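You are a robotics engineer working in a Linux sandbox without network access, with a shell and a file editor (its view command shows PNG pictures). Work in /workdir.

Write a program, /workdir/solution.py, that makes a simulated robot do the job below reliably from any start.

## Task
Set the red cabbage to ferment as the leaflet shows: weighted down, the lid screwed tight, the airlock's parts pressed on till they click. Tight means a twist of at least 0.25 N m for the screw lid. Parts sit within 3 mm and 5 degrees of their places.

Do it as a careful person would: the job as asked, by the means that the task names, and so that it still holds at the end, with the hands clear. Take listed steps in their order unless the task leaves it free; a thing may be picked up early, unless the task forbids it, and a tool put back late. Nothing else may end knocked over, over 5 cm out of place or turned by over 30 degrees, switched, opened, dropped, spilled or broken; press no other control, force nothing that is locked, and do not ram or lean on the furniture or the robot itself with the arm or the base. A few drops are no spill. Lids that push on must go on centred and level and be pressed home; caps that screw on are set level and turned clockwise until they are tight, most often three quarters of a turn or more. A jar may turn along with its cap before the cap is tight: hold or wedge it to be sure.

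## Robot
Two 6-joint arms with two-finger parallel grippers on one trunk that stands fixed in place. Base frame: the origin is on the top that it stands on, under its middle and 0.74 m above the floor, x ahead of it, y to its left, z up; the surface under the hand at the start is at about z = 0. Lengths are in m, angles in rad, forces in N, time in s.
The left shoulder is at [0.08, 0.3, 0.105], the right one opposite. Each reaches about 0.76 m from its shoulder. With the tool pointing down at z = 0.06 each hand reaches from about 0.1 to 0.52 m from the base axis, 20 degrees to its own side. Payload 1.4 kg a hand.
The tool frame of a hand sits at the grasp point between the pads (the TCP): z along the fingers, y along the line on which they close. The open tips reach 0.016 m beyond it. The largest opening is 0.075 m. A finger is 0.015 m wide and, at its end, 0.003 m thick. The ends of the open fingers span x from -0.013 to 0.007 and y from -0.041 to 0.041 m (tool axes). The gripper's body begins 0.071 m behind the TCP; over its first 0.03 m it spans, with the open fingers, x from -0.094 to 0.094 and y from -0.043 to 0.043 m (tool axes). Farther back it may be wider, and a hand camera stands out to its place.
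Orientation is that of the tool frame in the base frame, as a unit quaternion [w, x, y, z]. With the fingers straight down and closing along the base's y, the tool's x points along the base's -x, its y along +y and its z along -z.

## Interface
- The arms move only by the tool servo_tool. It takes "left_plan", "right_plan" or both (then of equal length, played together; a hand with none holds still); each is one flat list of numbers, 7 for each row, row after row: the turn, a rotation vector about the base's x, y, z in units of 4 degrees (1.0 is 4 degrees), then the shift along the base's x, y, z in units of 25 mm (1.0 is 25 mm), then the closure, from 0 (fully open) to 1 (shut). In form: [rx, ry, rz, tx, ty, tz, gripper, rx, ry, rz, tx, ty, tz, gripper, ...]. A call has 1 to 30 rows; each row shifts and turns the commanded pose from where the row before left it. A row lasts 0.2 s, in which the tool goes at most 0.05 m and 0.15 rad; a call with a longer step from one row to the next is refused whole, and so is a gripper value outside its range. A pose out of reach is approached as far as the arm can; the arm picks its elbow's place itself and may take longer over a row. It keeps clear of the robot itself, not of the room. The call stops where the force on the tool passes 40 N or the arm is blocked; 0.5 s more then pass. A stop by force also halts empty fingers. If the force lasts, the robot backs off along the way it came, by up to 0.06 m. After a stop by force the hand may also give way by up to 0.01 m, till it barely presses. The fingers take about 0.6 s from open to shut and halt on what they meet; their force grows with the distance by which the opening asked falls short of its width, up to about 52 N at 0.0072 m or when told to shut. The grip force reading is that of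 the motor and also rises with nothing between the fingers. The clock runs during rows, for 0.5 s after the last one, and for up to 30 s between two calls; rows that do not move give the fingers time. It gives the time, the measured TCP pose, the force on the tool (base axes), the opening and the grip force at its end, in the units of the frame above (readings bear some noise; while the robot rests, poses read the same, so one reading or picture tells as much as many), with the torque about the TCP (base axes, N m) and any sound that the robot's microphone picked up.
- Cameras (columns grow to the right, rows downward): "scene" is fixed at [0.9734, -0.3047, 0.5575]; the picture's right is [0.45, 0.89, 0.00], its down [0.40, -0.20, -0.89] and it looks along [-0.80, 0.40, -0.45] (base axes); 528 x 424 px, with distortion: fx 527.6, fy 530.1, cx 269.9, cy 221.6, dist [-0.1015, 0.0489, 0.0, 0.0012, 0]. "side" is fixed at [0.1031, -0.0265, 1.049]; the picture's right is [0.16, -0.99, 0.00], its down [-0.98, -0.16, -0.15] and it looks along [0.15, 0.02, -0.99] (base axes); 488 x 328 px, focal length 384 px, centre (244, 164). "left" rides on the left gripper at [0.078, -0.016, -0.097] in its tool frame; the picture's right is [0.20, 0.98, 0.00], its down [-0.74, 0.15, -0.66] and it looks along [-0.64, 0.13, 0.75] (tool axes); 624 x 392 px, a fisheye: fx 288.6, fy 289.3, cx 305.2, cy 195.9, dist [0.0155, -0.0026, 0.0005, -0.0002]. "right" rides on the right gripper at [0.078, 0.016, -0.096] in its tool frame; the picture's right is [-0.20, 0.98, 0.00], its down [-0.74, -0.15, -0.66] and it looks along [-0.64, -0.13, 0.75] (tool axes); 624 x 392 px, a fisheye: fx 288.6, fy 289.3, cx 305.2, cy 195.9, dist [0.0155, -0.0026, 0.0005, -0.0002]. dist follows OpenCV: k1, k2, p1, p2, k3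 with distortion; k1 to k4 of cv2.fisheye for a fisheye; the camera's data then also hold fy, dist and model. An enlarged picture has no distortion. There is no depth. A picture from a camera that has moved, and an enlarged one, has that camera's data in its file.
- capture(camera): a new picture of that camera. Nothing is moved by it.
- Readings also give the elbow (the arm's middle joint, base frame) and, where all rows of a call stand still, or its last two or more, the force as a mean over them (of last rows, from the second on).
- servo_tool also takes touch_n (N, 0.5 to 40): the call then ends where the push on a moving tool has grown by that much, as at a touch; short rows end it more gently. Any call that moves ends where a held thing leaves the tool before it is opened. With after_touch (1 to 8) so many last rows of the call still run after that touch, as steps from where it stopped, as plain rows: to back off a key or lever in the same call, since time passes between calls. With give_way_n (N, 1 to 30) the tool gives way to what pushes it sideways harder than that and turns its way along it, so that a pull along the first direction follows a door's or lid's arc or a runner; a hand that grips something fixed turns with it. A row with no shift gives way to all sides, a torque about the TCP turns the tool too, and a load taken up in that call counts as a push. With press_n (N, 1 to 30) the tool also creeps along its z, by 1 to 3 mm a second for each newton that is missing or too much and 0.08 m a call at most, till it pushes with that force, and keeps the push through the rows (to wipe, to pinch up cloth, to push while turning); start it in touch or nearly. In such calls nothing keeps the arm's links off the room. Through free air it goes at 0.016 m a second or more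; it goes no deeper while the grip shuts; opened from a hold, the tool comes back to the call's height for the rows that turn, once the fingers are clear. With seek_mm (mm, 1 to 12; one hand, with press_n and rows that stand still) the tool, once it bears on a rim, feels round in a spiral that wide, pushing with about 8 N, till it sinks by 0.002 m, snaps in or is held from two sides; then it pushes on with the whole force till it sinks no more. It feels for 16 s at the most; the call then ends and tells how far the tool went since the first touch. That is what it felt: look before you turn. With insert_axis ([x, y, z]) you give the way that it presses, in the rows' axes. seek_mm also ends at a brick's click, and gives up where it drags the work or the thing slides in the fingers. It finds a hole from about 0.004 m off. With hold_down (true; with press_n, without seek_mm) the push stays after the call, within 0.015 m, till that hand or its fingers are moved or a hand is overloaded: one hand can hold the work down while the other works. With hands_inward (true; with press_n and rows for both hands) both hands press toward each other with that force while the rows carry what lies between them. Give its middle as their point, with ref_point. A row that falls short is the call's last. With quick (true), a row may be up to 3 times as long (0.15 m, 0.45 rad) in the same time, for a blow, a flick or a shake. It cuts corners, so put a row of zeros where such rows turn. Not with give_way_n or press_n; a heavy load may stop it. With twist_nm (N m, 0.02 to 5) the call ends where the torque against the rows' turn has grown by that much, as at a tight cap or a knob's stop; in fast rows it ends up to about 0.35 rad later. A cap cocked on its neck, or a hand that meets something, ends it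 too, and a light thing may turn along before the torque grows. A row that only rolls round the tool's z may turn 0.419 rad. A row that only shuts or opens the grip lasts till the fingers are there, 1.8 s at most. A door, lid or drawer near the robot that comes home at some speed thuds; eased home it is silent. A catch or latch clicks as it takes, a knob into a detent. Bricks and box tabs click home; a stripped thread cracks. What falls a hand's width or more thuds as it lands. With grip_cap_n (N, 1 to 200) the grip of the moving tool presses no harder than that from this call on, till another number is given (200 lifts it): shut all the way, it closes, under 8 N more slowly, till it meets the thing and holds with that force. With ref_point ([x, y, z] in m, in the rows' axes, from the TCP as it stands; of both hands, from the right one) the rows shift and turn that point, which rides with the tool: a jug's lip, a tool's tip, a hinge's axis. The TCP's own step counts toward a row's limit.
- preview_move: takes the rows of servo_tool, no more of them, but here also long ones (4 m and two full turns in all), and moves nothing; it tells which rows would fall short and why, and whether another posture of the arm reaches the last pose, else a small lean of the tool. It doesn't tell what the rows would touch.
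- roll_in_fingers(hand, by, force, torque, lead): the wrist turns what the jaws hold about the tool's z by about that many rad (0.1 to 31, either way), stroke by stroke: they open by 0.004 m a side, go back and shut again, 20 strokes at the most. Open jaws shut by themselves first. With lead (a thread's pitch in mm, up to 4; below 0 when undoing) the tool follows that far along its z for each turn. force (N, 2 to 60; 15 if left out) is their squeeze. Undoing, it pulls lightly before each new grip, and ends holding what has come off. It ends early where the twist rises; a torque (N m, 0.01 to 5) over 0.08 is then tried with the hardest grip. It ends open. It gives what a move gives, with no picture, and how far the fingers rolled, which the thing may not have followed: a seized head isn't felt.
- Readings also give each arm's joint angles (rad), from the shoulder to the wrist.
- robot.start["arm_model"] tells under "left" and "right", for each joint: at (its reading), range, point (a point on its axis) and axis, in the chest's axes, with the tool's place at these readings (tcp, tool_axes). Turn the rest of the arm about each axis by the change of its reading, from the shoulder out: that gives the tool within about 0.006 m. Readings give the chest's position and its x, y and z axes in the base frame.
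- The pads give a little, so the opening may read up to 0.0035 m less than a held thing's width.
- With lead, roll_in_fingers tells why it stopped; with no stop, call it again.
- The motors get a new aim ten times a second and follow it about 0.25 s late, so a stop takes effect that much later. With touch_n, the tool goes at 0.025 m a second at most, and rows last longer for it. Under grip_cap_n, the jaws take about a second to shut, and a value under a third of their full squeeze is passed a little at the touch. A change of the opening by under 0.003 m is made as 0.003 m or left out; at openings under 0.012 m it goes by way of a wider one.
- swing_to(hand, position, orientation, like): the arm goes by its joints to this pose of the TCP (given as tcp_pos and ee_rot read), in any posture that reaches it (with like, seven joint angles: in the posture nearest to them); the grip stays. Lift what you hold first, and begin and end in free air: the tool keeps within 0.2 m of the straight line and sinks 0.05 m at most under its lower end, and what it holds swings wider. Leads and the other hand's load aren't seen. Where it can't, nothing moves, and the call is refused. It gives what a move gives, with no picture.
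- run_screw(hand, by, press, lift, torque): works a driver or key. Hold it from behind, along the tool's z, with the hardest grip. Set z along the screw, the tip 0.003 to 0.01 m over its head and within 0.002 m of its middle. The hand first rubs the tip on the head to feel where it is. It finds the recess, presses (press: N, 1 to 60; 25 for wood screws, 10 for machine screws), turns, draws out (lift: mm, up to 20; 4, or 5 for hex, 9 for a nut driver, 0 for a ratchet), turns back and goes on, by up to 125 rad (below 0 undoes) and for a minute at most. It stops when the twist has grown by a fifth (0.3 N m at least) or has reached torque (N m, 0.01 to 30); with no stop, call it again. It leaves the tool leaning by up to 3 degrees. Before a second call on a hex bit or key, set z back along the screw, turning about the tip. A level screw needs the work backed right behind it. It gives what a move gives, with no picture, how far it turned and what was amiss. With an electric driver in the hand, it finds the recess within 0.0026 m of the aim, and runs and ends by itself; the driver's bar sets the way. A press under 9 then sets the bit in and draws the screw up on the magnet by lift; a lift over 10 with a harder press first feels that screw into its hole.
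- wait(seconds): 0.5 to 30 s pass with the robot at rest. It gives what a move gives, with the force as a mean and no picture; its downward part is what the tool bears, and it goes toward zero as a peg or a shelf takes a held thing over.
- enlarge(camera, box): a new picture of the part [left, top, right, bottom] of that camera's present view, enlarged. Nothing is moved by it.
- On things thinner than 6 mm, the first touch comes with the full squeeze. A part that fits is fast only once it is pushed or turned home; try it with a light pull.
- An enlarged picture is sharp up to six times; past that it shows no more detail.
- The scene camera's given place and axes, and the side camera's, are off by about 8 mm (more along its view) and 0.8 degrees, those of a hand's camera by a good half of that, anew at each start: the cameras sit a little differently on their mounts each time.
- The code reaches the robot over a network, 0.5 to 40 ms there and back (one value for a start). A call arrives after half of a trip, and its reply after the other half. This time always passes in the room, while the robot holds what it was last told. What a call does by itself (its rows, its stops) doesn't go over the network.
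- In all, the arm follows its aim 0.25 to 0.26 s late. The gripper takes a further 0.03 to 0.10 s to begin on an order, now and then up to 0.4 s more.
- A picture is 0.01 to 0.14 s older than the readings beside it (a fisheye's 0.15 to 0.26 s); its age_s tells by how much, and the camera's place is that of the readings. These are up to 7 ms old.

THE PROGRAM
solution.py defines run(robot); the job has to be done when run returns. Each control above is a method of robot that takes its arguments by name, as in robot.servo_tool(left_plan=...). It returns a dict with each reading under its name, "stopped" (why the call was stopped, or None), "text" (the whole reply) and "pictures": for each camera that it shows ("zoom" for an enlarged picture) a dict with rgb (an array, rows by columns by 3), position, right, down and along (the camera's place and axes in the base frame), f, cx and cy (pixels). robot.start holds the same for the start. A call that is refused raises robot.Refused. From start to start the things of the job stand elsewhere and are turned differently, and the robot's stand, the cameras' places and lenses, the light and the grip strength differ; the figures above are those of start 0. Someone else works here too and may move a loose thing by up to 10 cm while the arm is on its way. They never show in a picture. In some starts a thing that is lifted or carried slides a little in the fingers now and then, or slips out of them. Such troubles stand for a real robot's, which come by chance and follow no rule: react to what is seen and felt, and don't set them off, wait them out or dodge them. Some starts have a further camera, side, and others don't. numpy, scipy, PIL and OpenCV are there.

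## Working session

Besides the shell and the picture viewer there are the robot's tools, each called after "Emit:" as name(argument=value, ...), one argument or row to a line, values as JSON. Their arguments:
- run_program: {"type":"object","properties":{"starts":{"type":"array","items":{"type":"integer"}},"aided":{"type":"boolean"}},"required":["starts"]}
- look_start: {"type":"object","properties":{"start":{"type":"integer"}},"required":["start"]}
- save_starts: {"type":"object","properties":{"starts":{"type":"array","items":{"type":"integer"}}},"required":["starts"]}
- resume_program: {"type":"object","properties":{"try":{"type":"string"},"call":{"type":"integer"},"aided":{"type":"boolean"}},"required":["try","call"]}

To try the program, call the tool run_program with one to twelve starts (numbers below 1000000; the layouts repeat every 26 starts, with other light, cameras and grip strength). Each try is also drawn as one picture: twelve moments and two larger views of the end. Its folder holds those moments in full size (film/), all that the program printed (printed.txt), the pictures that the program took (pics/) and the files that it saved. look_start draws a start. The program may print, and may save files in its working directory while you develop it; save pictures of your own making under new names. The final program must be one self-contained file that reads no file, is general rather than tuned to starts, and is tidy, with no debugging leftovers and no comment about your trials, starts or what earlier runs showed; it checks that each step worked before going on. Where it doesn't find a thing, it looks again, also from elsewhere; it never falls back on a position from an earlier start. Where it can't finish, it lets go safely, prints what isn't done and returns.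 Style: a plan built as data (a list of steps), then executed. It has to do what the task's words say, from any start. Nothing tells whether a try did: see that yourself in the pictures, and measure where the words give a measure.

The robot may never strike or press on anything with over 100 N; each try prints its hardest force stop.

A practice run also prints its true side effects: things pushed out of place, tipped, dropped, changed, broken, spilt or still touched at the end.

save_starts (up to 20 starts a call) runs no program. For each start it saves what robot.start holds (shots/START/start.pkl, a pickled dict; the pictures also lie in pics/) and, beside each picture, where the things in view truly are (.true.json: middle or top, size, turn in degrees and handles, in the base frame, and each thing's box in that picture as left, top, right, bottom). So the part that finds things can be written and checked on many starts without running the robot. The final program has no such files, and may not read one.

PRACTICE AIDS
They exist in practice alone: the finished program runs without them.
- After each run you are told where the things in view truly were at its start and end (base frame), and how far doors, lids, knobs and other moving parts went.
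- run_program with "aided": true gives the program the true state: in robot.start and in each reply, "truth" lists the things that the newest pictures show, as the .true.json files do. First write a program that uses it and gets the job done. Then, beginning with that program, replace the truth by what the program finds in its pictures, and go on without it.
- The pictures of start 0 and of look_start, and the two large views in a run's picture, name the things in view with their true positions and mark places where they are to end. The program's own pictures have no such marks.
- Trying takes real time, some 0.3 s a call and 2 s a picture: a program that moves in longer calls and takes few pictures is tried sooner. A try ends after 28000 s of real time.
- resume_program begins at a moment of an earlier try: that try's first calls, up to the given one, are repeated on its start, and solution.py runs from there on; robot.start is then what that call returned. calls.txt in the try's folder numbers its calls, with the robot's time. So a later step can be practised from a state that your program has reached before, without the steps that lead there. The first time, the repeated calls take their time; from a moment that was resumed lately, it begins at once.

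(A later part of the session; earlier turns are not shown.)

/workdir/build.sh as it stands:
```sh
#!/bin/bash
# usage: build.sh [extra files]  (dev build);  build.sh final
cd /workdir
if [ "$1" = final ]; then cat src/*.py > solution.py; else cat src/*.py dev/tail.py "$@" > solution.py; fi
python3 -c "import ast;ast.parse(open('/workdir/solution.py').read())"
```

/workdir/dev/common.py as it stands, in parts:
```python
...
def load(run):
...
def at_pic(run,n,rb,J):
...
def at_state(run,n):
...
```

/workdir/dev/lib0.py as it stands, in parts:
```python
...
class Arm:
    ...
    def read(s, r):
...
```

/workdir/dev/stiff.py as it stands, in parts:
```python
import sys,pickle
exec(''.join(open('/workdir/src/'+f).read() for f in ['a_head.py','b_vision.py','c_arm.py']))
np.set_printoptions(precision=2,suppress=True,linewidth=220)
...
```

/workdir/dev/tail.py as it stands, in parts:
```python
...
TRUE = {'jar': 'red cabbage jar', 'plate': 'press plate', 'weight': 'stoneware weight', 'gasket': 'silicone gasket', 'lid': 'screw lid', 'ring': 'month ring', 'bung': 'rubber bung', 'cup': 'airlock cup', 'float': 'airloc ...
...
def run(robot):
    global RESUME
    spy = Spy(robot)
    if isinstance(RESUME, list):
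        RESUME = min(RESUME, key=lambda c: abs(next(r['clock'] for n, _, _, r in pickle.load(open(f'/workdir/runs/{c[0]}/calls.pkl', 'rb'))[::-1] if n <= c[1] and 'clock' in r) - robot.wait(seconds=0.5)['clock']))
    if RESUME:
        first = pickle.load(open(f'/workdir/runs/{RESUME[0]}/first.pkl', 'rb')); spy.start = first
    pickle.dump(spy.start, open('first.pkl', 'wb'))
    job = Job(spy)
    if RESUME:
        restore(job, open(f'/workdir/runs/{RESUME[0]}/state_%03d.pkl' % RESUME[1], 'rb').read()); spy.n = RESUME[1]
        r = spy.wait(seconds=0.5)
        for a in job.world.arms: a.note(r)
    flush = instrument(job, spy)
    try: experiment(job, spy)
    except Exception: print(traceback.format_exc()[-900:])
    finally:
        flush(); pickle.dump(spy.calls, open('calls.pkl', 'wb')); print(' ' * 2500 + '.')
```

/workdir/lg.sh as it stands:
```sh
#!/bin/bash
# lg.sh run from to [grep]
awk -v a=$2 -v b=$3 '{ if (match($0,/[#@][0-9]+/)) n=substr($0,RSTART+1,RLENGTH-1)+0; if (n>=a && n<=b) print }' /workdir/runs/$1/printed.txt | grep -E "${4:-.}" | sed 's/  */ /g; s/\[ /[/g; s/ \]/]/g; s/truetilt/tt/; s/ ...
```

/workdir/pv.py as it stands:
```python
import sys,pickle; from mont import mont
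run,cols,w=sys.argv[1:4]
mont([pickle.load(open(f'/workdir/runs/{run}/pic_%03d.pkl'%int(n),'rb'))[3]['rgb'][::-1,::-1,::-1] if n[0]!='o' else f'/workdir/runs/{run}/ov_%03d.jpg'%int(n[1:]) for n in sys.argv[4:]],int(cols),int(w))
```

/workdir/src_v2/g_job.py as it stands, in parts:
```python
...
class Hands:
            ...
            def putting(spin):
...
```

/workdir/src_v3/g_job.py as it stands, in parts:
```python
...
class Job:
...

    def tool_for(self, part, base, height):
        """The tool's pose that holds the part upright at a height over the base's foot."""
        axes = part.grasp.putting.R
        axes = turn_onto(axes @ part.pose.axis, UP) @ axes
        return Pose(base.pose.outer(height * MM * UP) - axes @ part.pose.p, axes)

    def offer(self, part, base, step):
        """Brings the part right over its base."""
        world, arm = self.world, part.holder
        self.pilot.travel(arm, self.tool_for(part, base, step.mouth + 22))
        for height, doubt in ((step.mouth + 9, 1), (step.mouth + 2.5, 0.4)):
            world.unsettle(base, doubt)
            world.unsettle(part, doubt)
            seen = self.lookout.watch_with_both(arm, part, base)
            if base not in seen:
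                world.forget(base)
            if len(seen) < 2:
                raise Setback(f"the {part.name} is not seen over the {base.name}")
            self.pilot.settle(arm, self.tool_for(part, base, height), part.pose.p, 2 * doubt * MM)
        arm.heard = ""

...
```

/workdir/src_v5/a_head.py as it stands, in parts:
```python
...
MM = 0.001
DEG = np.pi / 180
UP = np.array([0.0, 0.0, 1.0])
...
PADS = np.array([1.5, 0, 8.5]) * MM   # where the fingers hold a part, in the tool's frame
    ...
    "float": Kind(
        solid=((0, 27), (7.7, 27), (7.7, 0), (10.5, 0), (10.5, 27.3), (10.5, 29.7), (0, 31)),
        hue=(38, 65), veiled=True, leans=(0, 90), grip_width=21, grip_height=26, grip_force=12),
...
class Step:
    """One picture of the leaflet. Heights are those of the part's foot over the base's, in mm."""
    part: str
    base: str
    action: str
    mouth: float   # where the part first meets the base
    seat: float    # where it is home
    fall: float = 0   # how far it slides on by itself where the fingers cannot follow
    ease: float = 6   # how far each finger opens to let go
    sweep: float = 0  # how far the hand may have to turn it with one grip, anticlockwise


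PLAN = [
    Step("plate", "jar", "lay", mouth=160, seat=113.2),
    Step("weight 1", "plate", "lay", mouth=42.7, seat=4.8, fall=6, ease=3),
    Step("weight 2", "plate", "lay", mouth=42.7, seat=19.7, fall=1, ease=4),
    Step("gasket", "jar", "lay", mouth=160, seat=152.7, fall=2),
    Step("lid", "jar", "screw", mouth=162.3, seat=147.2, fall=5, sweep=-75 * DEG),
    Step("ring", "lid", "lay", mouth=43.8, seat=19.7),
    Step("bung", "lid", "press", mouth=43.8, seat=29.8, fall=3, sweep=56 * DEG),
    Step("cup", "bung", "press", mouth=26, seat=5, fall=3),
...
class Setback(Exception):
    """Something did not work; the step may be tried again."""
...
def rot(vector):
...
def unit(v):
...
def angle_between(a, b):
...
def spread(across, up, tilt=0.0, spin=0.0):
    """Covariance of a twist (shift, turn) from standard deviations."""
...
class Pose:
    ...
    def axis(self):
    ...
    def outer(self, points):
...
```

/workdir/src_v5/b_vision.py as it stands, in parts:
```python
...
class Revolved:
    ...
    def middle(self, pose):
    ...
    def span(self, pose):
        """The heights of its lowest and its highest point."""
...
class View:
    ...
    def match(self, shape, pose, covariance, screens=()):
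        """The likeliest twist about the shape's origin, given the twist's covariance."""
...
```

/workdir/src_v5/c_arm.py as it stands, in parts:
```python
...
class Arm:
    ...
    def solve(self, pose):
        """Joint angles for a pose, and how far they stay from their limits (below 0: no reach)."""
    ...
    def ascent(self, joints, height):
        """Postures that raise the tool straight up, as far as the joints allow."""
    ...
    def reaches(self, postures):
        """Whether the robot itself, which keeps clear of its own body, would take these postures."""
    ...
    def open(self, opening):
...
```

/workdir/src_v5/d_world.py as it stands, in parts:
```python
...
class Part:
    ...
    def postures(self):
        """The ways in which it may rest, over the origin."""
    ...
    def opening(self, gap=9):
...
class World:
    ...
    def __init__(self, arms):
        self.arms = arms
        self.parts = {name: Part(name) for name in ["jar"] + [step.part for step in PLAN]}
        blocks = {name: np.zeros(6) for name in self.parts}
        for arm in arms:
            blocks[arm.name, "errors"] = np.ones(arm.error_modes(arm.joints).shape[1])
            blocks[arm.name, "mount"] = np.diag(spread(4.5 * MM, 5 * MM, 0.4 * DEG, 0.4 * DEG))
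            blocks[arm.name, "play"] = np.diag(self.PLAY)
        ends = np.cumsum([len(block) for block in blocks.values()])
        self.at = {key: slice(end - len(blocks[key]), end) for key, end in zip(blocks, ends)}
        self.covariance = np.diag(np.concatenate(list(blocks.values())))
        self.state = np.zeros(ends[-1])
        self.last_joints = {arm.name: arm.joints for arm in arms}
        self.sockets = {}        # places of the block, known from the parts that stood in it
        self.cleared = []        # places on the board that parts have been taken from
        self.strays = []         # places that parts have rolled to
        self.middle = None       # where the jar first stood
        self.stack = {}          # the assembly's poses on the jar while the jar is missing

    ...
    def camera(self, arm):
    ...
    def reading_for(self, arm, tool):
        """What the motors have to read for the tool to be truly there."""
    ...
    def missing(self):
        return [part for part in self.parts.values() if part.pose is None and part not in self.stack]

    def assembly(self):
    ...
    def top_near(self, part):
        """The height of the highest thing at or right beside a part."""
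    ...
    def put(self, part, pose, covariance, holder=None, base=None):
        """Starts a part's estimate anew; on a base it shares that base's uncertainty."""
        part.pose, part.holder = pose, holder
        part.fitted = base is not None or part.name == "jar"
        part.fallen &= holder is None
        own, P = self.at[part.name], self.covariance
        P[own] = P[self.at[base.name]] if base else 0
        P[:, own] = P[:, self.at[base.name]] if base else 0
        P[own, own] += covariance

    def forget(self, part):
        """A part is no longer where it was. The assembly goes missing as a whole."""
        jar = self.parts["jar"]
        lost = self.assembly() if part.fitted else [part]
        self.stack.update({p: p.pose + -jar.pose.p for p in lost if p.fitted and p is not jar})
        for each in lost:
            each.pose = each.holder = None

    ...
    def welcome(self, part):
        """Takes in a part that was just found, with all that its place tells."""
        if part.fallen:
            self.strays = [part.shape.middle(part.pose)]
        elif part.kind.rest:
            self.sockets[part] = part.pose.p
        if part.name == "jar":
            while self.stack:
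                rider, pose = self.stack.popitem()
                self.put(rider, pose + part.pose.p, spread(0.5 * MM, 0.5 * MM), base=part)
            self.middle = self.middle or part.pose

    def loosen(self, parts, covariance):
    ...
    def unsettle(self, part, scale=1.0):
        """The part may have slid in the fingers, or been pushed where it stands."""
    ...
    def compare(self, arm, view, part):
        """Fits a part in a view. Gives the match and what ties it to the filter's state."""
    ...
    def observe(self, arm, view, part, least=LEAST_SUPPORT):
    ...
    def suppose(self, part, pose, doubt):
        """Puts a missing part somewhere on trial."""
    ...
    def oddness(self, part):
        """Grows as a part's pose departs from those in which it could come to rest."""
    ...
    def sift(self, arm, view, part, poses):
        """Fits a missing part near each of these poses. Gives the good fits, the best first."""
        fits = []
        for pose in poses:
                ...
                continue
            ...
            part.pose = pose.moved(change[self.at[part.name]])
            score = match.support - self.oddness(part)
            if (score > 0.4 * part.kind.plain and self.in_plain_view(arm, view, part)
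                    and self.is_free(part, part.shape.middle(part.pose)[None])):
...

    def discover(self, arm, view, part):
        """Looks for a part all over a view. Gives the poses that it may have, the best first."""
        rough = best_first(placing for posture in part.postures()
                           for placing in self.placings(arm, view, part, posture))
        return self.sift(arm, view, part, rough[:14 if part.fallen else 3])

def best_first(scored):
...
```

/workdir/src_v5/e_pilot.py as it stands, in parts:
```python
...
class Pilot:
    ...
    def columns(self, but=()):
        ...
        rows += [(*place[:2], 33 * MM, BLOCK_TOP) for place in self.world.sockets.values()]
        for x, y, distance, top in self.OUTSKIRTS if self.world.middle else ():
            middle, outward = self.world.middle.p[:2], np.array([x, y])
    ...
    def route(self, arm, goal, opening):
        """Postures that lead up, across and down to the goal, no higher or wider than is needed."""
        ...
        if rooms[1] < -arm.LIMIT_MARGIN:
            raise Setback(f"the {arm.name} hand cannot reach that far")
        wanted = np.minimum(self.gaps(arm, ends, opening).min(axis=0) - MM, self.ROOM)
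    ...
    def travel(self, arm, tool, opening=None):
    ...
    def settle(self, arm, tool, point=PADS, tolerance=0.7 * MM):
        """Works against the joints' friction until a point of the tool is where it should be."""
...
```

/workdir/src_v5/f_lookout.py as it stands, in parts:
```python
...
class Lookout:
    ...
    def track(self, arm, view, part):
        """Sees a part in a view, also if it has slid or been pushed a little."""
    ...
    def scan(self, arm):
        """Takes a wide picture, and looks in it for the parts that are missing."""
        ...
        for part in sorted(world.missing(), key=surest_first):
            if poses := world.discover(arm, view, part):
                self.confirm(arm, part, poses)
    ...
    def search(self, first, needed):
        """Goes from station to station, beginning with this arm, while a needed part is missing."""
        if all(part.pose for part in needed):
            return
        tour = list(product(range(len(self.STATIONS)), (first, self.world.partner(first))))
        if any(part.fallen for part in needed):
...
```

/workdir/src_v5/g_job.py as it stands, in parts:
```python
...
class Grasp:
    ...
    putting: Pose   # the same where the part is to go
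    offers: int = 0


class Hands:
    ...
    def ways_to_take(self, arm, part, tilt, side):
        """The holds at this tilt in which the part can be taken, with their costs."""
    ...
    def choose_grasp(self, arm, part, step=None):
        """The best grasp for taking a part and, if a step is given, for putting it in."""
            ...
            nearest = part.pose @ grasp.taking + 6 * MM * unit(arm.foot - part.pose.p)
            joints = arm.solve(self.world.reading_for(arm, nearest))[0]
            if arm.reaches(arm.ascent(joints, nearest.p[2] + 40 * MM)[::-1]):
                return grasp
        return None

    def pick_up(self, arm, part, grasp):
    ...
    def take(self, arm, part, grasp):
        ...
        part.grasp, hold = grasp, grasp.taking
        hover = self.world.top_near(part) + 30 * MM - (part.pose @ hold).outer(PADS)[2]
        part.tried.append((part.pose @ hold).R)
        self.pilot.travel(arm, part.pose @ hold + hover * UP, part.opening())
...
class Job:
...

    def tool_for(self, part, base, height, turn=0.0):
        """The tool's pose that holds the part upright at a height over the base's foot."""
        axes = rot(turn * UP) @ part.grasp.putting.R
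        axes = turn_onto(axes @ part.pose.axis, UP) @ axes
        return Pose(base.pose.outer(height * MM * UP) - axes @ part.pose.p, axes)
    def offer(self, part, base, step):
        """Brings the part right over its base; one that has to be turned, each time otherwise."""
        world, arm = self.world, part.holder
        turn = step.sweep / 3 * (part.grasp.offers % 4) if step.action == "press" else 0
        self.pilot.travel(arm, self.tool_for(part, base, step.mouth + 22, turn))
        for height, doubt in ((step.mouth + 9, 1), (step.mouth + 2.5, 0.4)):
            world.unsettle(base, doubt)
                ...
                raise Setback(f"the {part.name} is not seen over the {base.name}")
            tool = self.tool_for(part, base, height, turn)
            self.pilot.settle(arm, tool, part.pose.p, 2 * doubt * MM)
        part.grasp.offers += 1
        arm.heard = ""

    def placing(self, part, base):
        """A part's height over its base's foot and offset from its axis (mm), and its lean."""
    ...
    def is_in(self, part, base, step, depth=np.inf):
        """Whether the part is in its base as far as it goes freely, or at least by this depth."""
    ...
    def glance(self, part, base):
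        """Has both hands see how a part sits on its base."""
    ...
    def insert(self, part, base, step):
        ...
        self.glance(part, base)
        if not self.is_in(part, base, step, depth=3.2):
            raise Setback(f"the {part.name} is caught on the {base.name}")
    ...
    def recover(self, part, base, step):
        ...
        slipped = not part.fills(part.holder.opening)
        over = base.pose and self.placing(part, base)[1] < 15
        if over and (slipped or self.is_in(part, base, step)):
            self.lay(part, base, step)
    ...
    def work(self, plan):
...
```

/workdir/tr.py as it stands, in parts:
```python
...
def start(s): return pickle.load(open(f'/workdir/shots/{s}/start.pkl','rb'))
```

```bash
cd /workdir/dev && export OMP_NUM_THREADS=1 && cat > e9.py <<'E'
from common import *
import re
for run in sys.argv[1:]:
    rb,J=load(run); w=J.world; txt=open(f'/workdir/runs/{run}/printed.txt').read(); out=[]
    for n in sorted({int(m[1]) for m in re.finditer(r'@(\d+) r float ok.*truetilt 90',txt)}):
        arm,view,pic,truth=at_pic(run,n,rb,J); part=w.parts['float']
        if part.pose is None or part.holder: continue
        w.unsettle(part)
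        if not J.lookout.track(arm,view,part): continue
        pose=part.pose; a=w.compare(arm,view,part)[0].support; part.pose=pose@Pose(part.shape.height*UP,rot([np.pi,0,0])); b=w.compare(arm,view,part)[0].support
        s=np.sign(pose.axis[0]); t=[t for t in truth if 'float' in t['name']][0]
        out.append(f"{n}:{s*(a-b):+.2f}(v{angle_between(s*pose.axis,unit(w.camera(arm).p-pose.p))/DEG:.0f} y{t['yaw']:.0f})")
    print(run,' '.join(out))
E
python3 e9.py 030_start90 030_start85 030_start88 030_start92 030_start93; cd ..; python3 pv.py 030_start90 4 300 o450 o454 o458 o460 o464 o468 o470 o476
```

```text
030_start90 450:-0.14(v136 y-73) 454:+0.03(v154 y-73) 458:-0.00(v143 y-73) 460:-0.13(v156 y-73) 464:+0.05(v153 y-73) 468:+0.02(v143 y-73) 470:-0.15(v155 y-73) 474:+0.02(v138 y-73) 476:+0.08(v147 y-73) 480:-0.00(v136 y-73) 482:+0.02(v142 y-73) 503:-0.00(v81 y155) 507:+0.08(v93 y155) 509:+0.04(v94 y155)
030_start85 
030_start88 
030_start92 
030_start93 
```

View /workdir/pics/m.png

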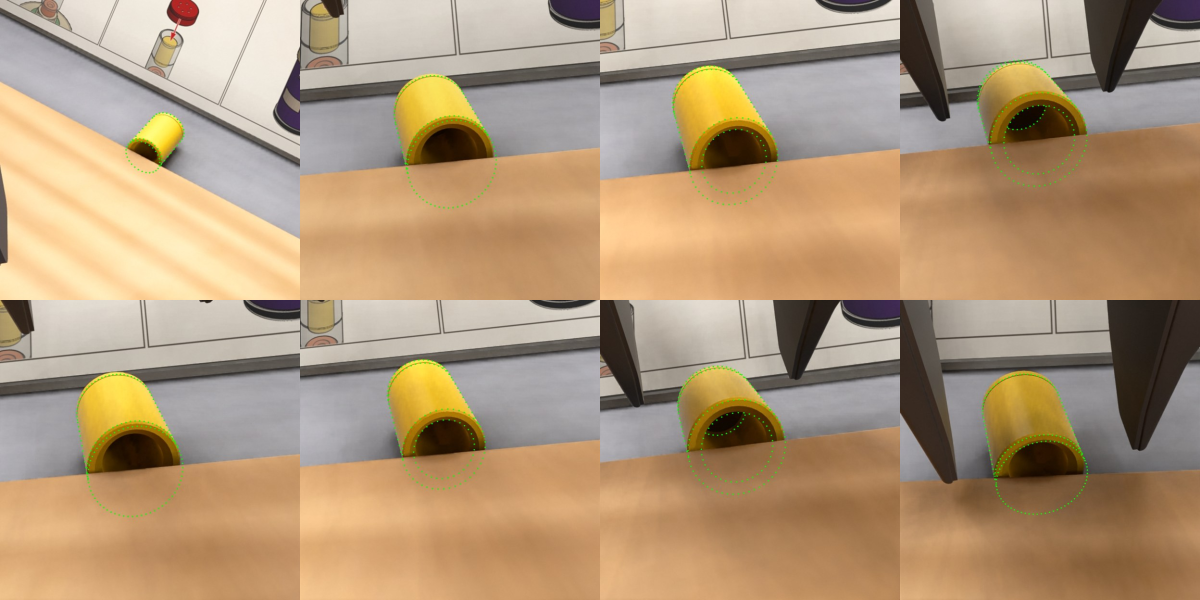

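```bash
cd /workdir && export OMP_NUM_THREADS=1 && python3 - <<'E'
import sys; sys.path.append('/workdir/dev'); from ed import sub
sub('a_head.py','solid=((0, 27), (7.7, 27), (7.7, 0), (10.5, 0), (10.5, 27.3), (10.5, 29.7), (0, 31)),','solid=((0, 0), (7.7, 0), (10.5, 0), (10.5, 27.3), (10.5, 29.7), (0, 31)),')
sub('a_head.py','''    mouth: float   # where the part first meets the base
    seat: float    # where it is home
    fall: float = 0   # how far it slides on by itself where the fingers cannot follow
    ease: float = 6   # how far each finger opens to let go
    sweep: float = 0  # how far the hand may have to turn it with one grip, anticlockwise
''','''    mouth: float         # where the part first meets the base
    seat: float          # where it is home
    entry: float = 3.2   # how far it goes in freely, at the least, once it has cleared the rim
    fall: float = 0      # how far it slides on by itself where the fingers cannot follow
    ease: float = 6      # how far each finger opens to let go
    sweep: float = 0     # how far the hand may have to turn it with one grip, anticlockwise
''')
sub('a_head.py','mouth=43.8, seat=29.8, fall=3, sweep=56 * DEG','mouth=43.8, seat=29.8, entry=1.1, fall=3, sweep=56 * DEG')
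# the assembly is found again by the jar or the lid
sub('d_world.py','''        self.stack = {}          # the assembly's poses on the jar while the jar is missing''','''        self.stack = {}          # where the assembly's parts last were, while it is missing''')
sub('d_world.py','''        return [part for part in self.parts.values() if part.pose is None and part not in self.stack]
''','''        """The parts to look for. The assembly is recognised by its widest ones."""
        return [part for part in self.parts.values()
                if part.pose is None and (part not in self.stack or part.shape.radius > 50 * MM)]
''')
sub('d_world.py','''        part.fitted = base is not None or part.name == "jar"
''','''        part.fitted = base is not None or part.name == "jar" or part in self.stack
''')
sub('d_world.py','''        jar = self.parts["jar"]
        lost = self.assembly() if part.fitted else [part]
        self.stack.update({p: p.pose + -jar.pose.p for p in lost if p.fitted and p is not jar})
''','''        lost = self.assembly() if part.fitted else [part]
        self.stack.update({each: each.pose for each in lost if each.fitted})
''')
sub('d_world.py','''        if part.fallen:
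            self.strays = [part.shape.middle(part.pose)]
        elif part.kind.rest:
            self.sockets[part] = part.pose.p
        if part.name == "jar":
            while self.stack:
                rider, pose = self.stack.popitem()
                self.put(rider, pose + part.pose.p, spread(0.5 * MM, 0.5 * MM), base=part)
            self.middle = self.middle or part.pose
''','''        if part in self.stack:
            shift = part.pose.p - self.stack.pop(part).p
            while self.stack:
                rider, pose = self.stack.popitem()
                self.put(rider, pose + shift, spread(0.5 * MM, 0.5 * MM), base=part)
        elif part.name == "jar":
            self.middle = part.pose
        elif part.fallen:
            self.strays = [part.shape.middle(part.pose)]
        elif part.kind.rest:
            self.sockets[part] = part.pose.p
''')
sub('d_world.py','''            score = match.support - self.oddness(part)
''','''            score = match.support - (0 if part.fitted else self.oddness(part))
''')
sub('d_world.py','''        rough = best_first(placing for posture in part.postures()
''','''        postures = [Pose(self.stack[part].p * UP)] if part in self.stack else part.postures()
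        rough = best_first(placing for posture in postures
''')
sub('f_lookout.py','''            if poses := world.discover(arm, view, part):''','''            if part.pose is None and (poses := world.discover(arm, view, part)):''')
sub('f_lookout.py','''        if all(part.pose for part in needed):
            return
''','''        for arm in self.world.arms:
            if self.world.stack:
                self.scan(arm)
        if all(part.pose for part in needed):
            return
''')
sub('e_pilot.py','''        for x, y, distance, top in self.OUTSKIRTS if''','''        rows += [(*pose.p[:2], part.shape.radius + 30 * MM, part.shape.span(pose)[1])
                 for part, pose in self.world.stack.items()]
        for x, y, distance, top in self.OUTSKIRTS if''')
# no turn between offers; look before judging a part that is in its base
sub('g_job.py','''    offers: int = 0
''','')
sub('g_job.py','''    def tool_for(self, part, base, height, turn=0.0):
        """The tool's pose that holds the part upright at a height over the base's foot."""
        axes = rot(turn * UP) @ part.grasp.putting.R
''','''    def tool_for(self, part, base, height):
        """The tool's pose that holds the part upright at a height over the base's foot."""
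        axes = part.grasp.putting.R
''')
sub('g_job.py','''        """Brings the part right over its base; one that has to be turned, each time otherwise."""
        world, arm = self.world, part.holder
        turn = step.sweep / 3 * (part.grasp.offers % 4) if step.action == "press" else 0
        self.pilot.travel(arm, self.tool_for(part, base, step.mouth + 22, turn))
''','''        """Brings the part right over its base, with both hands looking on."""
        world, arm = self.world, part.holder
        self.pilot.travel(arm, self.tool_for(part, base, step.mouth + 22))
''')
sub('g_job.py','''            tool = self.tool_for(part, base, height, turn)
            self.pilot.settle(arm, tool, part.pose.p, 2 * doubt * MM)
        part.grasp.offers += 1
''','''            self.pilot.settle(arm, self.tool_for(part, base, height), part.pose.p, 2 * doubt * MM)
''')
sub('g_job.py','self.is_in(part, base, step, depth=3.2)','self.is_in(part, base, step, step.entry)')
sub('g_job.py','''        over = base.pose and self.placing(part, base)[1] < 15
''','''        over = base.pose and self.placing(part, base)[1] < 20
        if over and not slipped:
            self.world.unsettle(base)
            self.glance(part, base)
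''')
# the way in has to be in reach too
sub('g_job.py','''            joints = arm.solve(self.world.reading_for(arm, nearest))[0]
            if arm.reaches(arm.ascent(joints, nearest.p[2] + 40 * MM)[::-1]):
                return grasp
        return None
''','''            above = part.pose @ grasp.taking + self.hover(part, grasp.taking) * UP
            joints = arm.solve(self.world.reading_for(arm, nearest))[0]
            if (arm.solve(self.world.reading_for(arm, above))[1] > -0.8 * arm.LIMIT_MARGIN
                    and arm.reaches(arm.ascent(joints, nearest.p[2] + 40 * MM)[::-1])):
                return grasp
        return None

    def hover(self, part, hold):
        """How high over a hold the hand arrives before it comes down."""
        return self.world.top_near(part) + 30 * MM - (part.pose @ hold).outer(PADS)[2]
''')
sub('g_job.py','''        hover = self.world.top_near(part) + 30 * MM - (part.pose @ hold).outer(PADS)[2]
''','''        hover = self.hover(part, hold)
''')
E
cd dev && python3 e9.py 030_start90; cat > e10.py <<'E'
from common import *
import re
# find the assembly again in the wide pictures of start 84, and in wide pictures with more parts on
def test(run,ns):
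    rb,J=load(run); w=J.world; txt=open(f'/workdir/runs/{run}/printed.txt').read(); out=[]
    wide=[int(m[1]) for m in re.finditer(r'@(\d+) fingers',txt) if ns[0]<=int(m[1])<=ns[1]]
    for n in wide:
        w.stack={}; at_pic(run,ns[2] or n,rb,J); old={p:p.pose+[.02,-.01,0] for p in w.assembly()}
        arm,view,pic,truth=at_pic(run,n,rb,J); w.stack=old
        for p in old: p.pose=None
        s=f'{n}{arm.name[0]}'
        for nm in('jar','lid'):
            part=w.parts[nm]; ps=w.discover(arm,view,part); t=[t for t in truth if t['name']==TRUE[nm]]
            s+=' '+(nm[0]+('%.0f'%(np.linalg.norm(ps[0].p[:2]-t[0]['centre'][:2])*1e3) if t else '?') if ps else '-')
        out.append(s)
    print(run,' | '.join(out))
test('030_start84',(379,418,354)); test('030_start91',(355,412,0)); test('030_start92',(460,520,0))
E
python3 e10.py
```

```text
030_start90 450:-0.14(v136 y-73) 454:+0.05(v154 y-73) 458:-0.00(v143 y-73) 460:-0.13(v157 y-73) 464:+0.06(v153 y-73) 468:+0.02(v143 y-73) 470:-0.11(v155 y-73) 474:+0.02(v138 y-73) 476:+0.08(v147 y-73) 480:-0.00(v136 y-73) 482:+0.02(v142 y-73) 503:-0.00(v81 y155) 507:+0.08(v93 y155) 509:+0.04(v94 y155)
030_start84 382r j10 - | 385r - - | 388r - - | 391l - l5 | 395r - - | 399l - l7 | 402r - - | 405l - - | 408r - - | 411l - - | 414r - - | 417l - -
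030_start91 358r - - | 362r - - | 365r j8 - | 371r - - | 374r - - | 377r j11 - | 382r - - | 385r - - | 389r - - | 392r - - | 396l - l8 | 399l - l7 | 404l - l8 | 407l - - | 410l - -
030_start92 464r - - | 511r - -
```

```bash
cd /workdir && python3 - <<'E'
import sys; sys.path.append('/workdir/dev'); from ed import sub
sub('a_head.py','solid=((0, 0), (7.7, 0), (10.5, 0), (10.5, 27.3), (10.5, 29.7), (0, 31)),','solid=((0, 27), (7.7, 27), (7.7, 0), (10.5, 0), (10.5, 27.3), (10.5, 29.7), (0, 31)),')
E
W=170 ./lg.sh 030_start84 381 400 "@" | grep -v " ok " | head; python3 pv.py 030_start84 3 400 o382 o383 o385 o388 o391 o399
```

```text
 @382 fingers True [-6.3 -2.9 3.9]
 @385 fingers True [-6.7 -2.9 4.4]
 @388 fingers True [-6.9 -3. 4.8]
 @391 fingers True [-3.1 -2.3 1.4]
 @391 l bung MISS s0.54 x0  at[272.3 -145.4 207.1] lean[-26. 36.] err[1.4 0.8 -1.7] tt 51
 @391 l cap MISS s0.37 x1  at[308.1 -141.2 11.9] lean[0. 0.] err[1.1 -0.2 -0.2] tt 0
 @395 fingers True [-7. -3. 5.]
 @399 fingers True [-3.1 -2.3 1.4][ WARN:0@0.014] global loadsave.cpp:275 findDecoder imread_('/workdir/runs/030_start84/ov_383.jpg'): can't open/read file: check file path/integrity
Traceback (most recent call last):
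  File "/workdir/pv.py", line 3, in <module>
    mont([pickle.load(open(f'/workdir/runs/{run}/pic_%03d.pkl'%int(n),'rb'))[3]['rgb'][::-1,::-1,::-1] if n[0]!='o' else f'/workdir/runs/{run}/ov_%03d.jpg'%int(n[1:]) for n in sys.argv[4:]],int(cols),int(w))
    ~~~~^^^^^^^^^^^^^^^^^^^^^^^^^^^^^^^^^^^^^^^^^^^^^^^^^^^^^^^^^^^^^^^^^^^^^^^^^^^^^^^^^^^^^^^^^^^^^^^^^^^^^^^^^^^^^^^^^^^^^^^^^^^^^^^^^^^^^^^^^^^^^^^^^^^^^^^^^^^^^^^^^^^^^^^^^^^^^^^^^^^^^^^^^^^^^^^^^^^^^^^
  File "/workdir/mont.py", line 6, in mont
    s=min(w/i.shape[1],h/i.shape[0]); i=cv2.resize(i,(int(i.shape[1]*s),int(i.shape[0]*s)),interpolation=cv2.INTER_AREA if s<1 else cv2.INTER_CUBIC)
            ^^^^^^^
AttributeError: 'NoneType' object has no attribute 'shape'
```

View /workdir/pics/m.png

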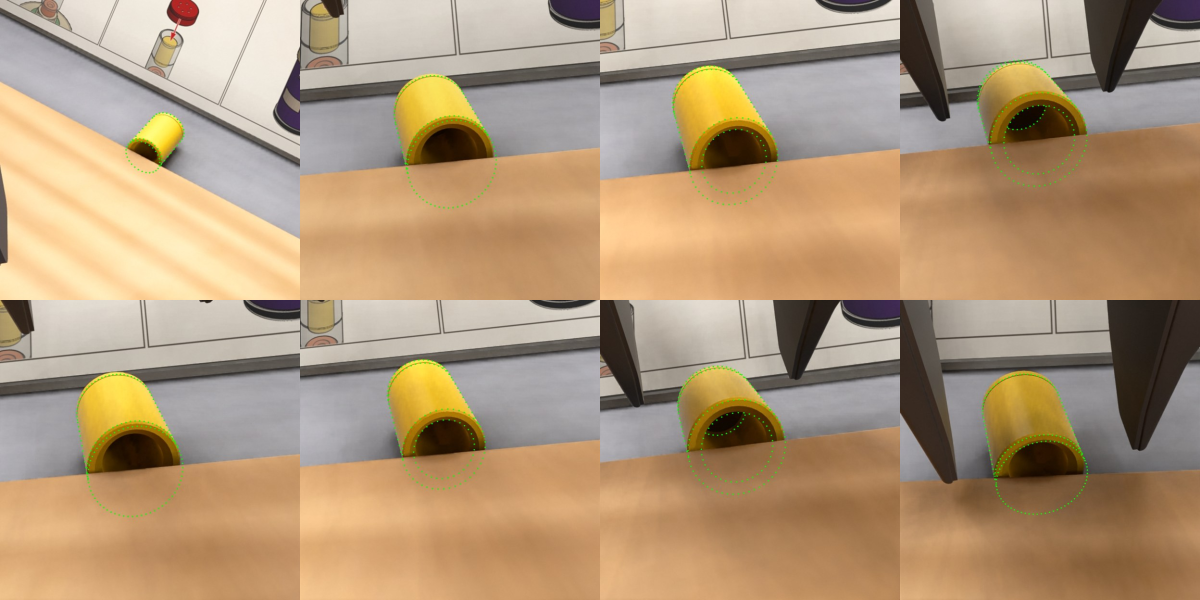

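```bash
cd /workdir && python3 pv.py 030_start84 3 340 o382 o385 o388 o391 o399 o402
```

```text
(no output)
```

View /workdir/pics/m.png

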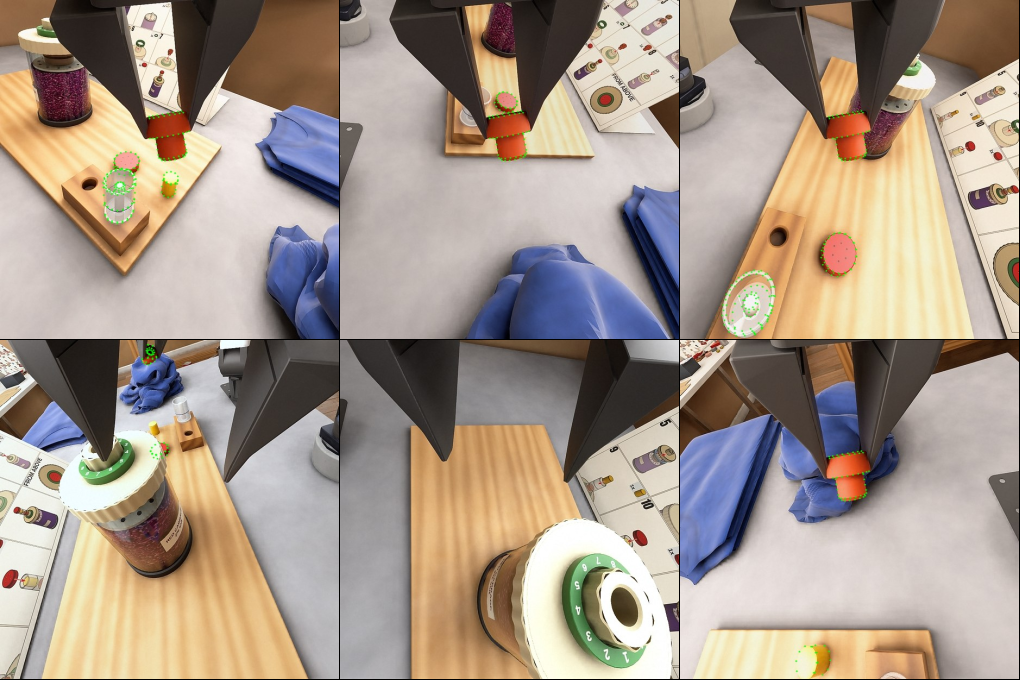

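```bash
cd /workdir/dev && export OMP_NUM_THREADS=1 && cat > e11.py <<'E'
from common import *
import re,dataclasses
for run in ('030_start86','030_start89','030_start91'):
    txt=open(f'/workdir/runs/{run}/printed.txt').read()
    i=txt.index('no hand reaches the cup'); ns=[int(x) for x in re.findall(r'== choose_grasp after #(\d+) right',txt[:i])]; n=ns[-1]
    J=at_state(run,n); w=J.world; cup=w.parts['cup']; w.strays=[cup.shape.middle(cup.pose)]; arm=w.arms[1]
    print(run,n,'cup mid',cup.shape.middle(cup.pose)*1e3,'axis',cup.pose.axis.round(2),'jar',w.parts['jar'].pose.p*1e3, re.findall(r'cup ok.*(err.*)',txt[:i])[-1])
    K=cup.kind
    for gw,gh,gap in ((34,45,9),(34,45,4),(34,64,4),(9,11,9),(9,11,6)):
        cup.kind=dataclasses.replace(K,grip_width=gw,grip_height=gh); cup.opening=lambda g=gap:(gw+2*g)*MM
        for a in w.arms:
            o=[(c,t) for t in np.arange(-180,180,10) for c,_ in J.hands.ways_to_take(a,cup,t*DEG,0)] if a is arm or run[-1]=='1' else []
            if o or a is arm: print('   ',gw,gh,gap,a.name,len(o),np.round(min(o),1) if o else '')
E
python3 e11.py
```

```text
030_start86 377 cup mid [ 129.8 -358.    22. ] axis [ 0.3  1.  -0. ] jar [283.4  51.6  11.2] err[-5.2 -1.   5. ] truetilt 90 yaw -15.0
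    34 45 9 right 0 
    34 45 4 right 0 
    34 64 4 right 0 
    9 11 9 right 0 
    9 11 6 right 0 
030_start89 410 cup mid [ 156.2 -282.9   17.8] axis [-0.2  1.  -0. ] jar [308.5  83.8  10.8] err[ 6.2 -0.9  0.8] truetilt 90 yaw 12.0
    34 45 9 right 1 [  8.2 -70. ]
    34 45 4 right 1 [  7.8 -70. ]
    34 64 4 right 4 [  7.7 -70. ]
    9 11 9 right 0 
    9 11 6 right 0 Traceback (most recent call last):
  File "/workdir/dev/e11.py", line 6, in <module>
    J=at_state(run,n); w=J.world; cup=w.parts['cup']; w.strays=[cup.shape.middle(cup.pose)]; arm=w.arms[1]
                                                                ~~~~~~~~~~~~~~~~^^^^^^^^^^
  File "<string>", line 218, in middle
AttributeError: 'NoneType' object has no attribute 'outer'
```

```bash
cd /workdir && W=190 ./lg.sh 030_start91 354 369 "cup|grasp|choose" | sed 's/ x[0-9]* / /'; cd dev; export OMP_NUM_THREADS=1; cat > e11.py <<'E'
from common import *
import re,dataclasses
run='030_start91'; rb,J=load(run); w=J.world; cup=w.parts['cup']
arm,view,pic,truth=at_pic(run,366,rb,J); ps=[cup.pose]; w.suppose(cup,w.sift(arm,view,cup,ps)[0],8*MM); print(w.observe(arm,view,cup)); w.welcome(cup)
print('cup mid',cup.shape.middle(cup.pose)*1e3,'axis',cup.pose.axis*100,'jar',w.parts['jar'].pose.p*1e3)
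K=cup.kind
for gw,gh,gap in ((34,45,9),(34,45,4),(34,64,4),(9,11,9),(9,11,6)):
    cup.kind=dataclasses.replace(K,grip_width=gw,grip_height=gh); cup.opening=lambda g=gap:(gw+2*g)*MM
    for a in w.arms:
        o=[(c,t) for t in np.arange(-180,180,10) for c,_ in J.hands.ways_to_take(a,cup,t*DEG,0)]
        print('   ',gw,gh,gap,a.name,len(o),np.round(min(o),1) if o else '')
E
python3 e11.py
```

```text
 T drop cup 15 [297.5 -68.8 315.7]
!! SETBACK in carry_out dropped on purpose cup
Setback with the cup: dropped on purpose cup
== carry_out after #354 cup cpu 51
== recover after #354 cup cpu 51
 @366 r cup ok s0.66  at[352.4 42.3 28.6] lean[55.3 14.8] err[-3.3 11.8 -0.6] tt 90
== choose_grasp after #368 left cpu 107
== choose_grasp after #368 left cpu 108
== choose_grasp after #368 right cpu 109
== choose_grasp after #368 right cpu 110
!! SETBACK in carry_out no hand reaches the cup
Setback with the cup: no hand reaches the cup
== carry_out after #368 cup cpu 111
True
cup mid [387.7  51.8  28.4] axis [96.6 25.9 -0.6] jar [333.6  92.9  10.2]
    34 45 9 left 0 
    34 45 9 right 0 
    34 45 4 left 0 
    34 45 4 right 0 
    34 64 4 left 0 
    34 64 4 right 0 
    9 11 9 left 0 
    9 11 9 right 0 
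    9 11 6 left 0 
    9 11 6 right 0 
```

```bash
cd /workdir/dev; export OMP_NUM_THREADS=1; cat > e12.py <<'E'
from common import *
import re
run='030_start87'; txt=open(f'/workdir/runs/{run}/printed.txt').read(); i=txt.index('cannot reach that far'); n=int(re.findall(r'== choose_grasp after #(\d+) right',txt[:i])[-1])
J=at_state(run,n); w=J.world; cup=w.parts['cup']; arm=w.arms[1]
g=J.hands.choose_grasp(arm,cup,PLAN[7]); print(n,re.findall(r'grasp right tilt.*',txt[:i])[-1],'->',g and angle_between(g.taking.axis,-UP)/DEG)
print(len(J.pilot.route(arm,w.reading_for(arm,cup.pose@g.taking+J.hands.hover(cup,g.taking)*UP),cup.opening())))
# regrips of every part in the farthest and the nearest layouts
for run in sys.argv[1:]:
    txt=open(f'/workdir/runs/{run}/printed.txt').read(); out=[]
    for s in PLAN:
        m=re.findall(r'== is_seated after #(\d+) '+s.part,txt)
        if not m: continue
        J=at_state(run,int(m[-1])); g=J.hands.choose_grasp(J.worker,J.world.parts[s.part],s); out.append(f"{s.part}:{g and round(angle_between(g.taking.axis,-UP)/DEG)}")
    print(run,J.world.parts['jar'].pose.p*1e3,*out)
E
python3 e12.py 025_start28 030_start90 030_start92; cd ..; cat > dev/y.py <<'E'
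def experiment(job, spy):
    w=job.world; rng=np.random.default_rng(int(spy.start['pictures']['left']['rgb'].sum()))
    todo={str(rng.choice(['weight 2','lid','ring','bung','cup','float','cap']))}; turn=[rng.choice([0,20,28])*DEG]; print('   T will forget at',todo,turn)
    offer=job.offer
    def odd(part,base,step):
        if part.name=='bung' and turn:
            part.grasp.putting=Pose(R=rot(turn.pop()*UP))@part.grasp.putting
        offer(part,base,step)
        if part.name in todo:
            todo.clear(); w.forget(base); raise Setback('FORGET '+base.name)
    job.offer=odd
    job.work(PLAN)
E
./build.sh dev/y.py; sed -i "s/print(' ' \* 2500 + '.')/print('\\\\n' * 2500 + '.')/" dev/tail.py; tail -1 dev/tail.py; git diff 2>/dev/null | head -1; sed -i "s/print('\\\\n' \* 2500 + '.')/print(' ' * 2500 + '.')/" dev/tail.py; tail -1 dev/tail.py
```

```text
569 grasp right tilt 40 spin 52 -> 45.0
17
025_start28 [360.6  71.4  10.8] plate:25 weight 1:20 weight 2:20 gasket:20 lid:40 ring:25 bung:40 cup:45 float:50 cap:45
030_start90 [272.2  51.9  11.1] plate:20 weight 1:15 weight 2:15 gasket:20 lid:35 ring:25 bung:35 cup:40 float:45 cap:40
030_start92 [308.5  49.5  10.9] plate:25 weight 1:20 weight 2:20 gasket:20 lid:35 ring:25 bung:40 cup:40 float:45 cap:45
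        flush(); pickle.dump(spy.calls, open('calls.pkl', 'wb')); print('\n' * 2500 + '.')
        flush(); pickle.dump(spy.calls, open('calls.pkl', 'wb')); print(' ' * 2500 + '.')
```

Emit:
run_program(
  starts=[84,94,95,96,97,98,99,100,101,102,103,104],
  aided=true,
)

```text
start 84: the program ran to its end; ended at 503 s after 431 calls; force stops 0; side effects: none; picture: runs/031_start84/film.png
truly, at the start (base frame, m): red cabbage jar middle [0.334, 0.078, 0.092], turned -89.0 degrees; press plate middle [0.407, 0.194, 0.034], turned -89.0 degrees; stoneware weight middle [0.422, 0.302, 0.02], turned -89.0 degrees; stoneware weight middle [0.337, 0.301, 0.02], turned -89.0 degrees; silicone gasket middle [0.257, 0.192, 0.017], turned -89.0 degrees; month ring middle [0.245, 0.301, 0.017], turned -89.0 degrees; airlock float middle [0.313, -0.223, 0.028], turned -89.0 degrees; screw lid middle [0.407, -0.175, 0.034], turned -89.0 degrees; rubber bung middle [0.233, -0.148, 0.039], turned -89.0 degrees; airlock cup middle [0.234, -0.205, 0.056], turned -89.0 degrees; airlock cap middle [0.307, -0.142, 0.018], turned -89.0 degrees; blue t-shirt middle [0.299, -0.478, 0.044], its own corners (two of the hem, then the upper outer ends) [[0.308, -0.572, 0.003], [0.281, -0.468, 0.002], [0.428, -0.559, 0.012], [0.24, -0.547, 0.001]], the middle of its top edge [0.332, -0.368, 0.005], 12% lying open; airlock block middle [0.233, -0.178, 0.026], turned -89.0 degrees; beech work board middle [0.334, 0.046, 0.006], turned -89.0 degrees; folded blue t-shirt middle [0.617, -0.461, 0.009], turned -1.0 degrees; folded blue t-shirt middle [0.622, -0.478, 0.029], turned 1.0 degrees
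truly, at the end (base frame, m): red cabbage jar middle [0.331, 0.077, 0.092], turned -94.0 degrees; press plate middle [0.331, 0.076, 0.146], turned -119.0 degrees; stoneware weight middle [0.331, 0.076, 0.151], turned -130.0 degrees; stoneware weight middle [0.331, 0.076, 0.136], turned -130.0 degrees; silicone gasket middle [0.33, 0.078, 0.17], turned -93.0 degrees; month ring middle [0.332, 0.077, 0.184], turned -175.0 degrees; airlock float middle [0.331, 0.077, 0.247], turned -58.0 degrees; screw lid middle [0.331, 0.077, 0.181], turned 119.0 degrees; rubber bung middle [0.331, 0.077, 0.202], turned 20.0 degrees; airlock cup middle [0.331, 0.077, 0.231], turned -35.0 degrees; airlock cap middle [0.331, 0.077, 0.264], turned -143.0 degrees; airlock block middle [0.236, -0.174, 0.026], turned -89.0 degrees; blue t-shirt middle [0.299, -0.478, 0.044], its own corners (two of the hem, then the upper outer ends) [[0.308, -0.572, 0.003], [0.281, -0.468, 0.002], [0.428, -0.559, 0.012], [0.24, -0.547, 0.001]], the middle of its top edge [0.332, -0.368, 0.005], 12% lying open; beech work board middle [0.334, 0.046, 0.006], turned -89.0 degrees
                                                                                                                                                                                                                                                                                                                                                                                                                                                                                                                                                                                                                                                                                                                                                                                                                                                                                                                                                                                                                                                                                                                                                                                                                                                                                       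                                                                                                                                                                                                                                                                                                                                                                                                                                                                                                                                                                                                                                                                                                                                                                                                                                                                                                                                                                                                                                                                                                                                                                                                                                                                                                           .

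start 94: the program ran to its end; ended at 538 s after 458 calls; force stops 0; side effects: none; picture: runs/031_start94/film.png
truly, at the start (base frame, m): red cabbage jar middle [0.299, 0.079, 0.092], turned -87.0 degrees; press plate middle [0.368, 0.197, 0.034], turned -87.0 degrees; stoneware weight middle [0.38, 0.306, 0.02], turned -87.0 degrees; stoneware weight middle [0.296, 0.302, 0.02], turned -87.0 degrees; silicone gasket middle [0.218, 0.191, 0.017], turned -87.0 degrees; month ring middle [0.204, 0.3, 0.017], turned -87.0 degrees; airlock float middle [0.287, -0.222, 0.028], turned -87.0 degrees; screw lid middle [0.38, -0.171, 0.034], turned -87.0 degrees; rubber bung middle [0.205, -0.149, 0.039], turned -87.0 degrees; airlock cup middle [0.207, -0.206, 0.056], turned -87.0 degrees; airlock cap middle [0.278, -0.141, 0.018], turned -87.0 degrees; blue t-shirt middle [0.299, -0.478, 0.044], its own corners (two of the hem, then the upper outer ends) [[0.308, -0.572, 0.003], [0.281, -0.468, 0.002], [0.428, -0.559, 0.012], [0.24, -0.547, 0.001]], the middle of its top edge [0.332, -0.368, 0.005], 12% lying open; airlock block middle [0.206, -0.179, 0.026], turned -87.0 degrees; beech work board middle [0.3, 0.047, 0.006], turned -87.0 degrees; folded blue t-shirt middle [0.617, -0.461, 0.009], turned -1.0 degrees; folded blue t-shirt middle [0.622, -0.478, 0.029], turned 1.0 degrees
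truly, at the end (base frame, m): red cabbage jar middle [0.295, 0.079, 0.092], turned -92.0 degrees; press plate middle [0.295, 0.078, 0.146], turned -109.0 degrees; stoneware weight middle [0.295, 0.078, 0.151], turned -130.0 degrees; stoneware weight middle [0.296, 0.077, 0.136], turned -135.0 degrees; silicone gasket middle [0.295, 0.079, 0.17], turned -82.0 degrees; month ring middle [0.296, 0.078, 0.184], turned -166.0 degrees; airlock float middle [0.294, 0.08, 0.247], turned -40.0 degrees; screw lid middle [0.295, 0.079, 0.181], turned 139.0 degrees; rubber bung middle [0.295, 0.079, 0.202], turned 41.0 degrees; airlock cup middle [0.295, 0.079, 0.231], turned -23.0 degrees; airlock cap middle [0.294, 0.079, 0.264], turned -126.0 degrees; airlock block middle [0.208, -0.176, 0.026], turned -87.0 degrees; blue t-shirt middle [0.299, -0.478, 0.044], its own corners (two of the hem, then the upper outer ends) [[0.308, -0.572, 0.003], [0.281, -0.468, 0.002], [0.428, -0.559, 0.012], [0.24, -0.547, 0.001]], the middle of its top edge [0.332, -0.368, 0.005], 12% lying open; beech work board middle [0.3, 0.047, 0.006], turned -87.0 degrees; cabbage leaflet middle [0.607, 0.065, 0.133], turned -80.0 degrees
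                                                                                                                                                                                                                                                                                                                                                                                                                                                                                                                                                                                                                                                                                                                                                                                                                                                                                                                                                                                                                                                                                                                                                                                                                                                                                                                                                                                                                                                                                                                                                                                                                                                                                                                                                                                                                                                                                                                                                                                                                                                                                                                                                                                                                                                                                                                                                                                                                                                                                                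                                                                                                  .

start 95: the program ran to its end; ended at 543 s after 469 calls; force stops 0; side effects: none; picture: runs/031_start95/film.png
truly, at the start (base frame, m): red cabbage jar middle [0.294, 0.076, 0.092], turned -87.0 degrees; press plate middle [0.363, 0.195, 0.034], turned -87.0 degrees; stoneware weight middle [0.374, 0.303, 0.02], turned -87.0 degrees; stoneware weight middle [0.289, 0.299, 0.02], turned -87.0 degrees; silicone gasket middle [0.213, 0.187, 0.017], turned -87.0 degrees; month ring middle [0.197, 0.296, 0.017], turned -87.0 degrees; airlock float middle [0.284, -0.225, 0.028], turned -87.0 degrees; screw lid middle [0.377, -0.174, 0.034], turned -87.0 degrees; rubber bung middle [0.201, -0.153, 0.039], turned -87.0 degrees; airlock cup middle [0.204, -0.21, 0.056], turned -87.0 degrees; airlock cap middle [0.275, -0.144, 0.018], turned -87.0 degrees; blue t-shirt middle [0.299, -0.428, 0.044], its own corners (two of the hem, then the upper outer ends) [[0.308, -0.522, 0.003], [0.281, -0.418, 0.002], [0.428, -0.509, 0.012], [0.24, -0.497, 0.001]], the middle of its top edge [0.332, -0.318, 0.005], 12% lying open; airlock block middle [0.203, -0.183, 0.026], turned -87.0 degrees; cabbage leaflet middle [0.599, 0.104, 0.133], turned -93.0 degrees; folded blue t-shirt middle [0.622, -0.428, 0.029], turned 1.0 degrees; folded blue t-shirt middle [0.617, -0.411, 0.009], turned -1.0 degrees
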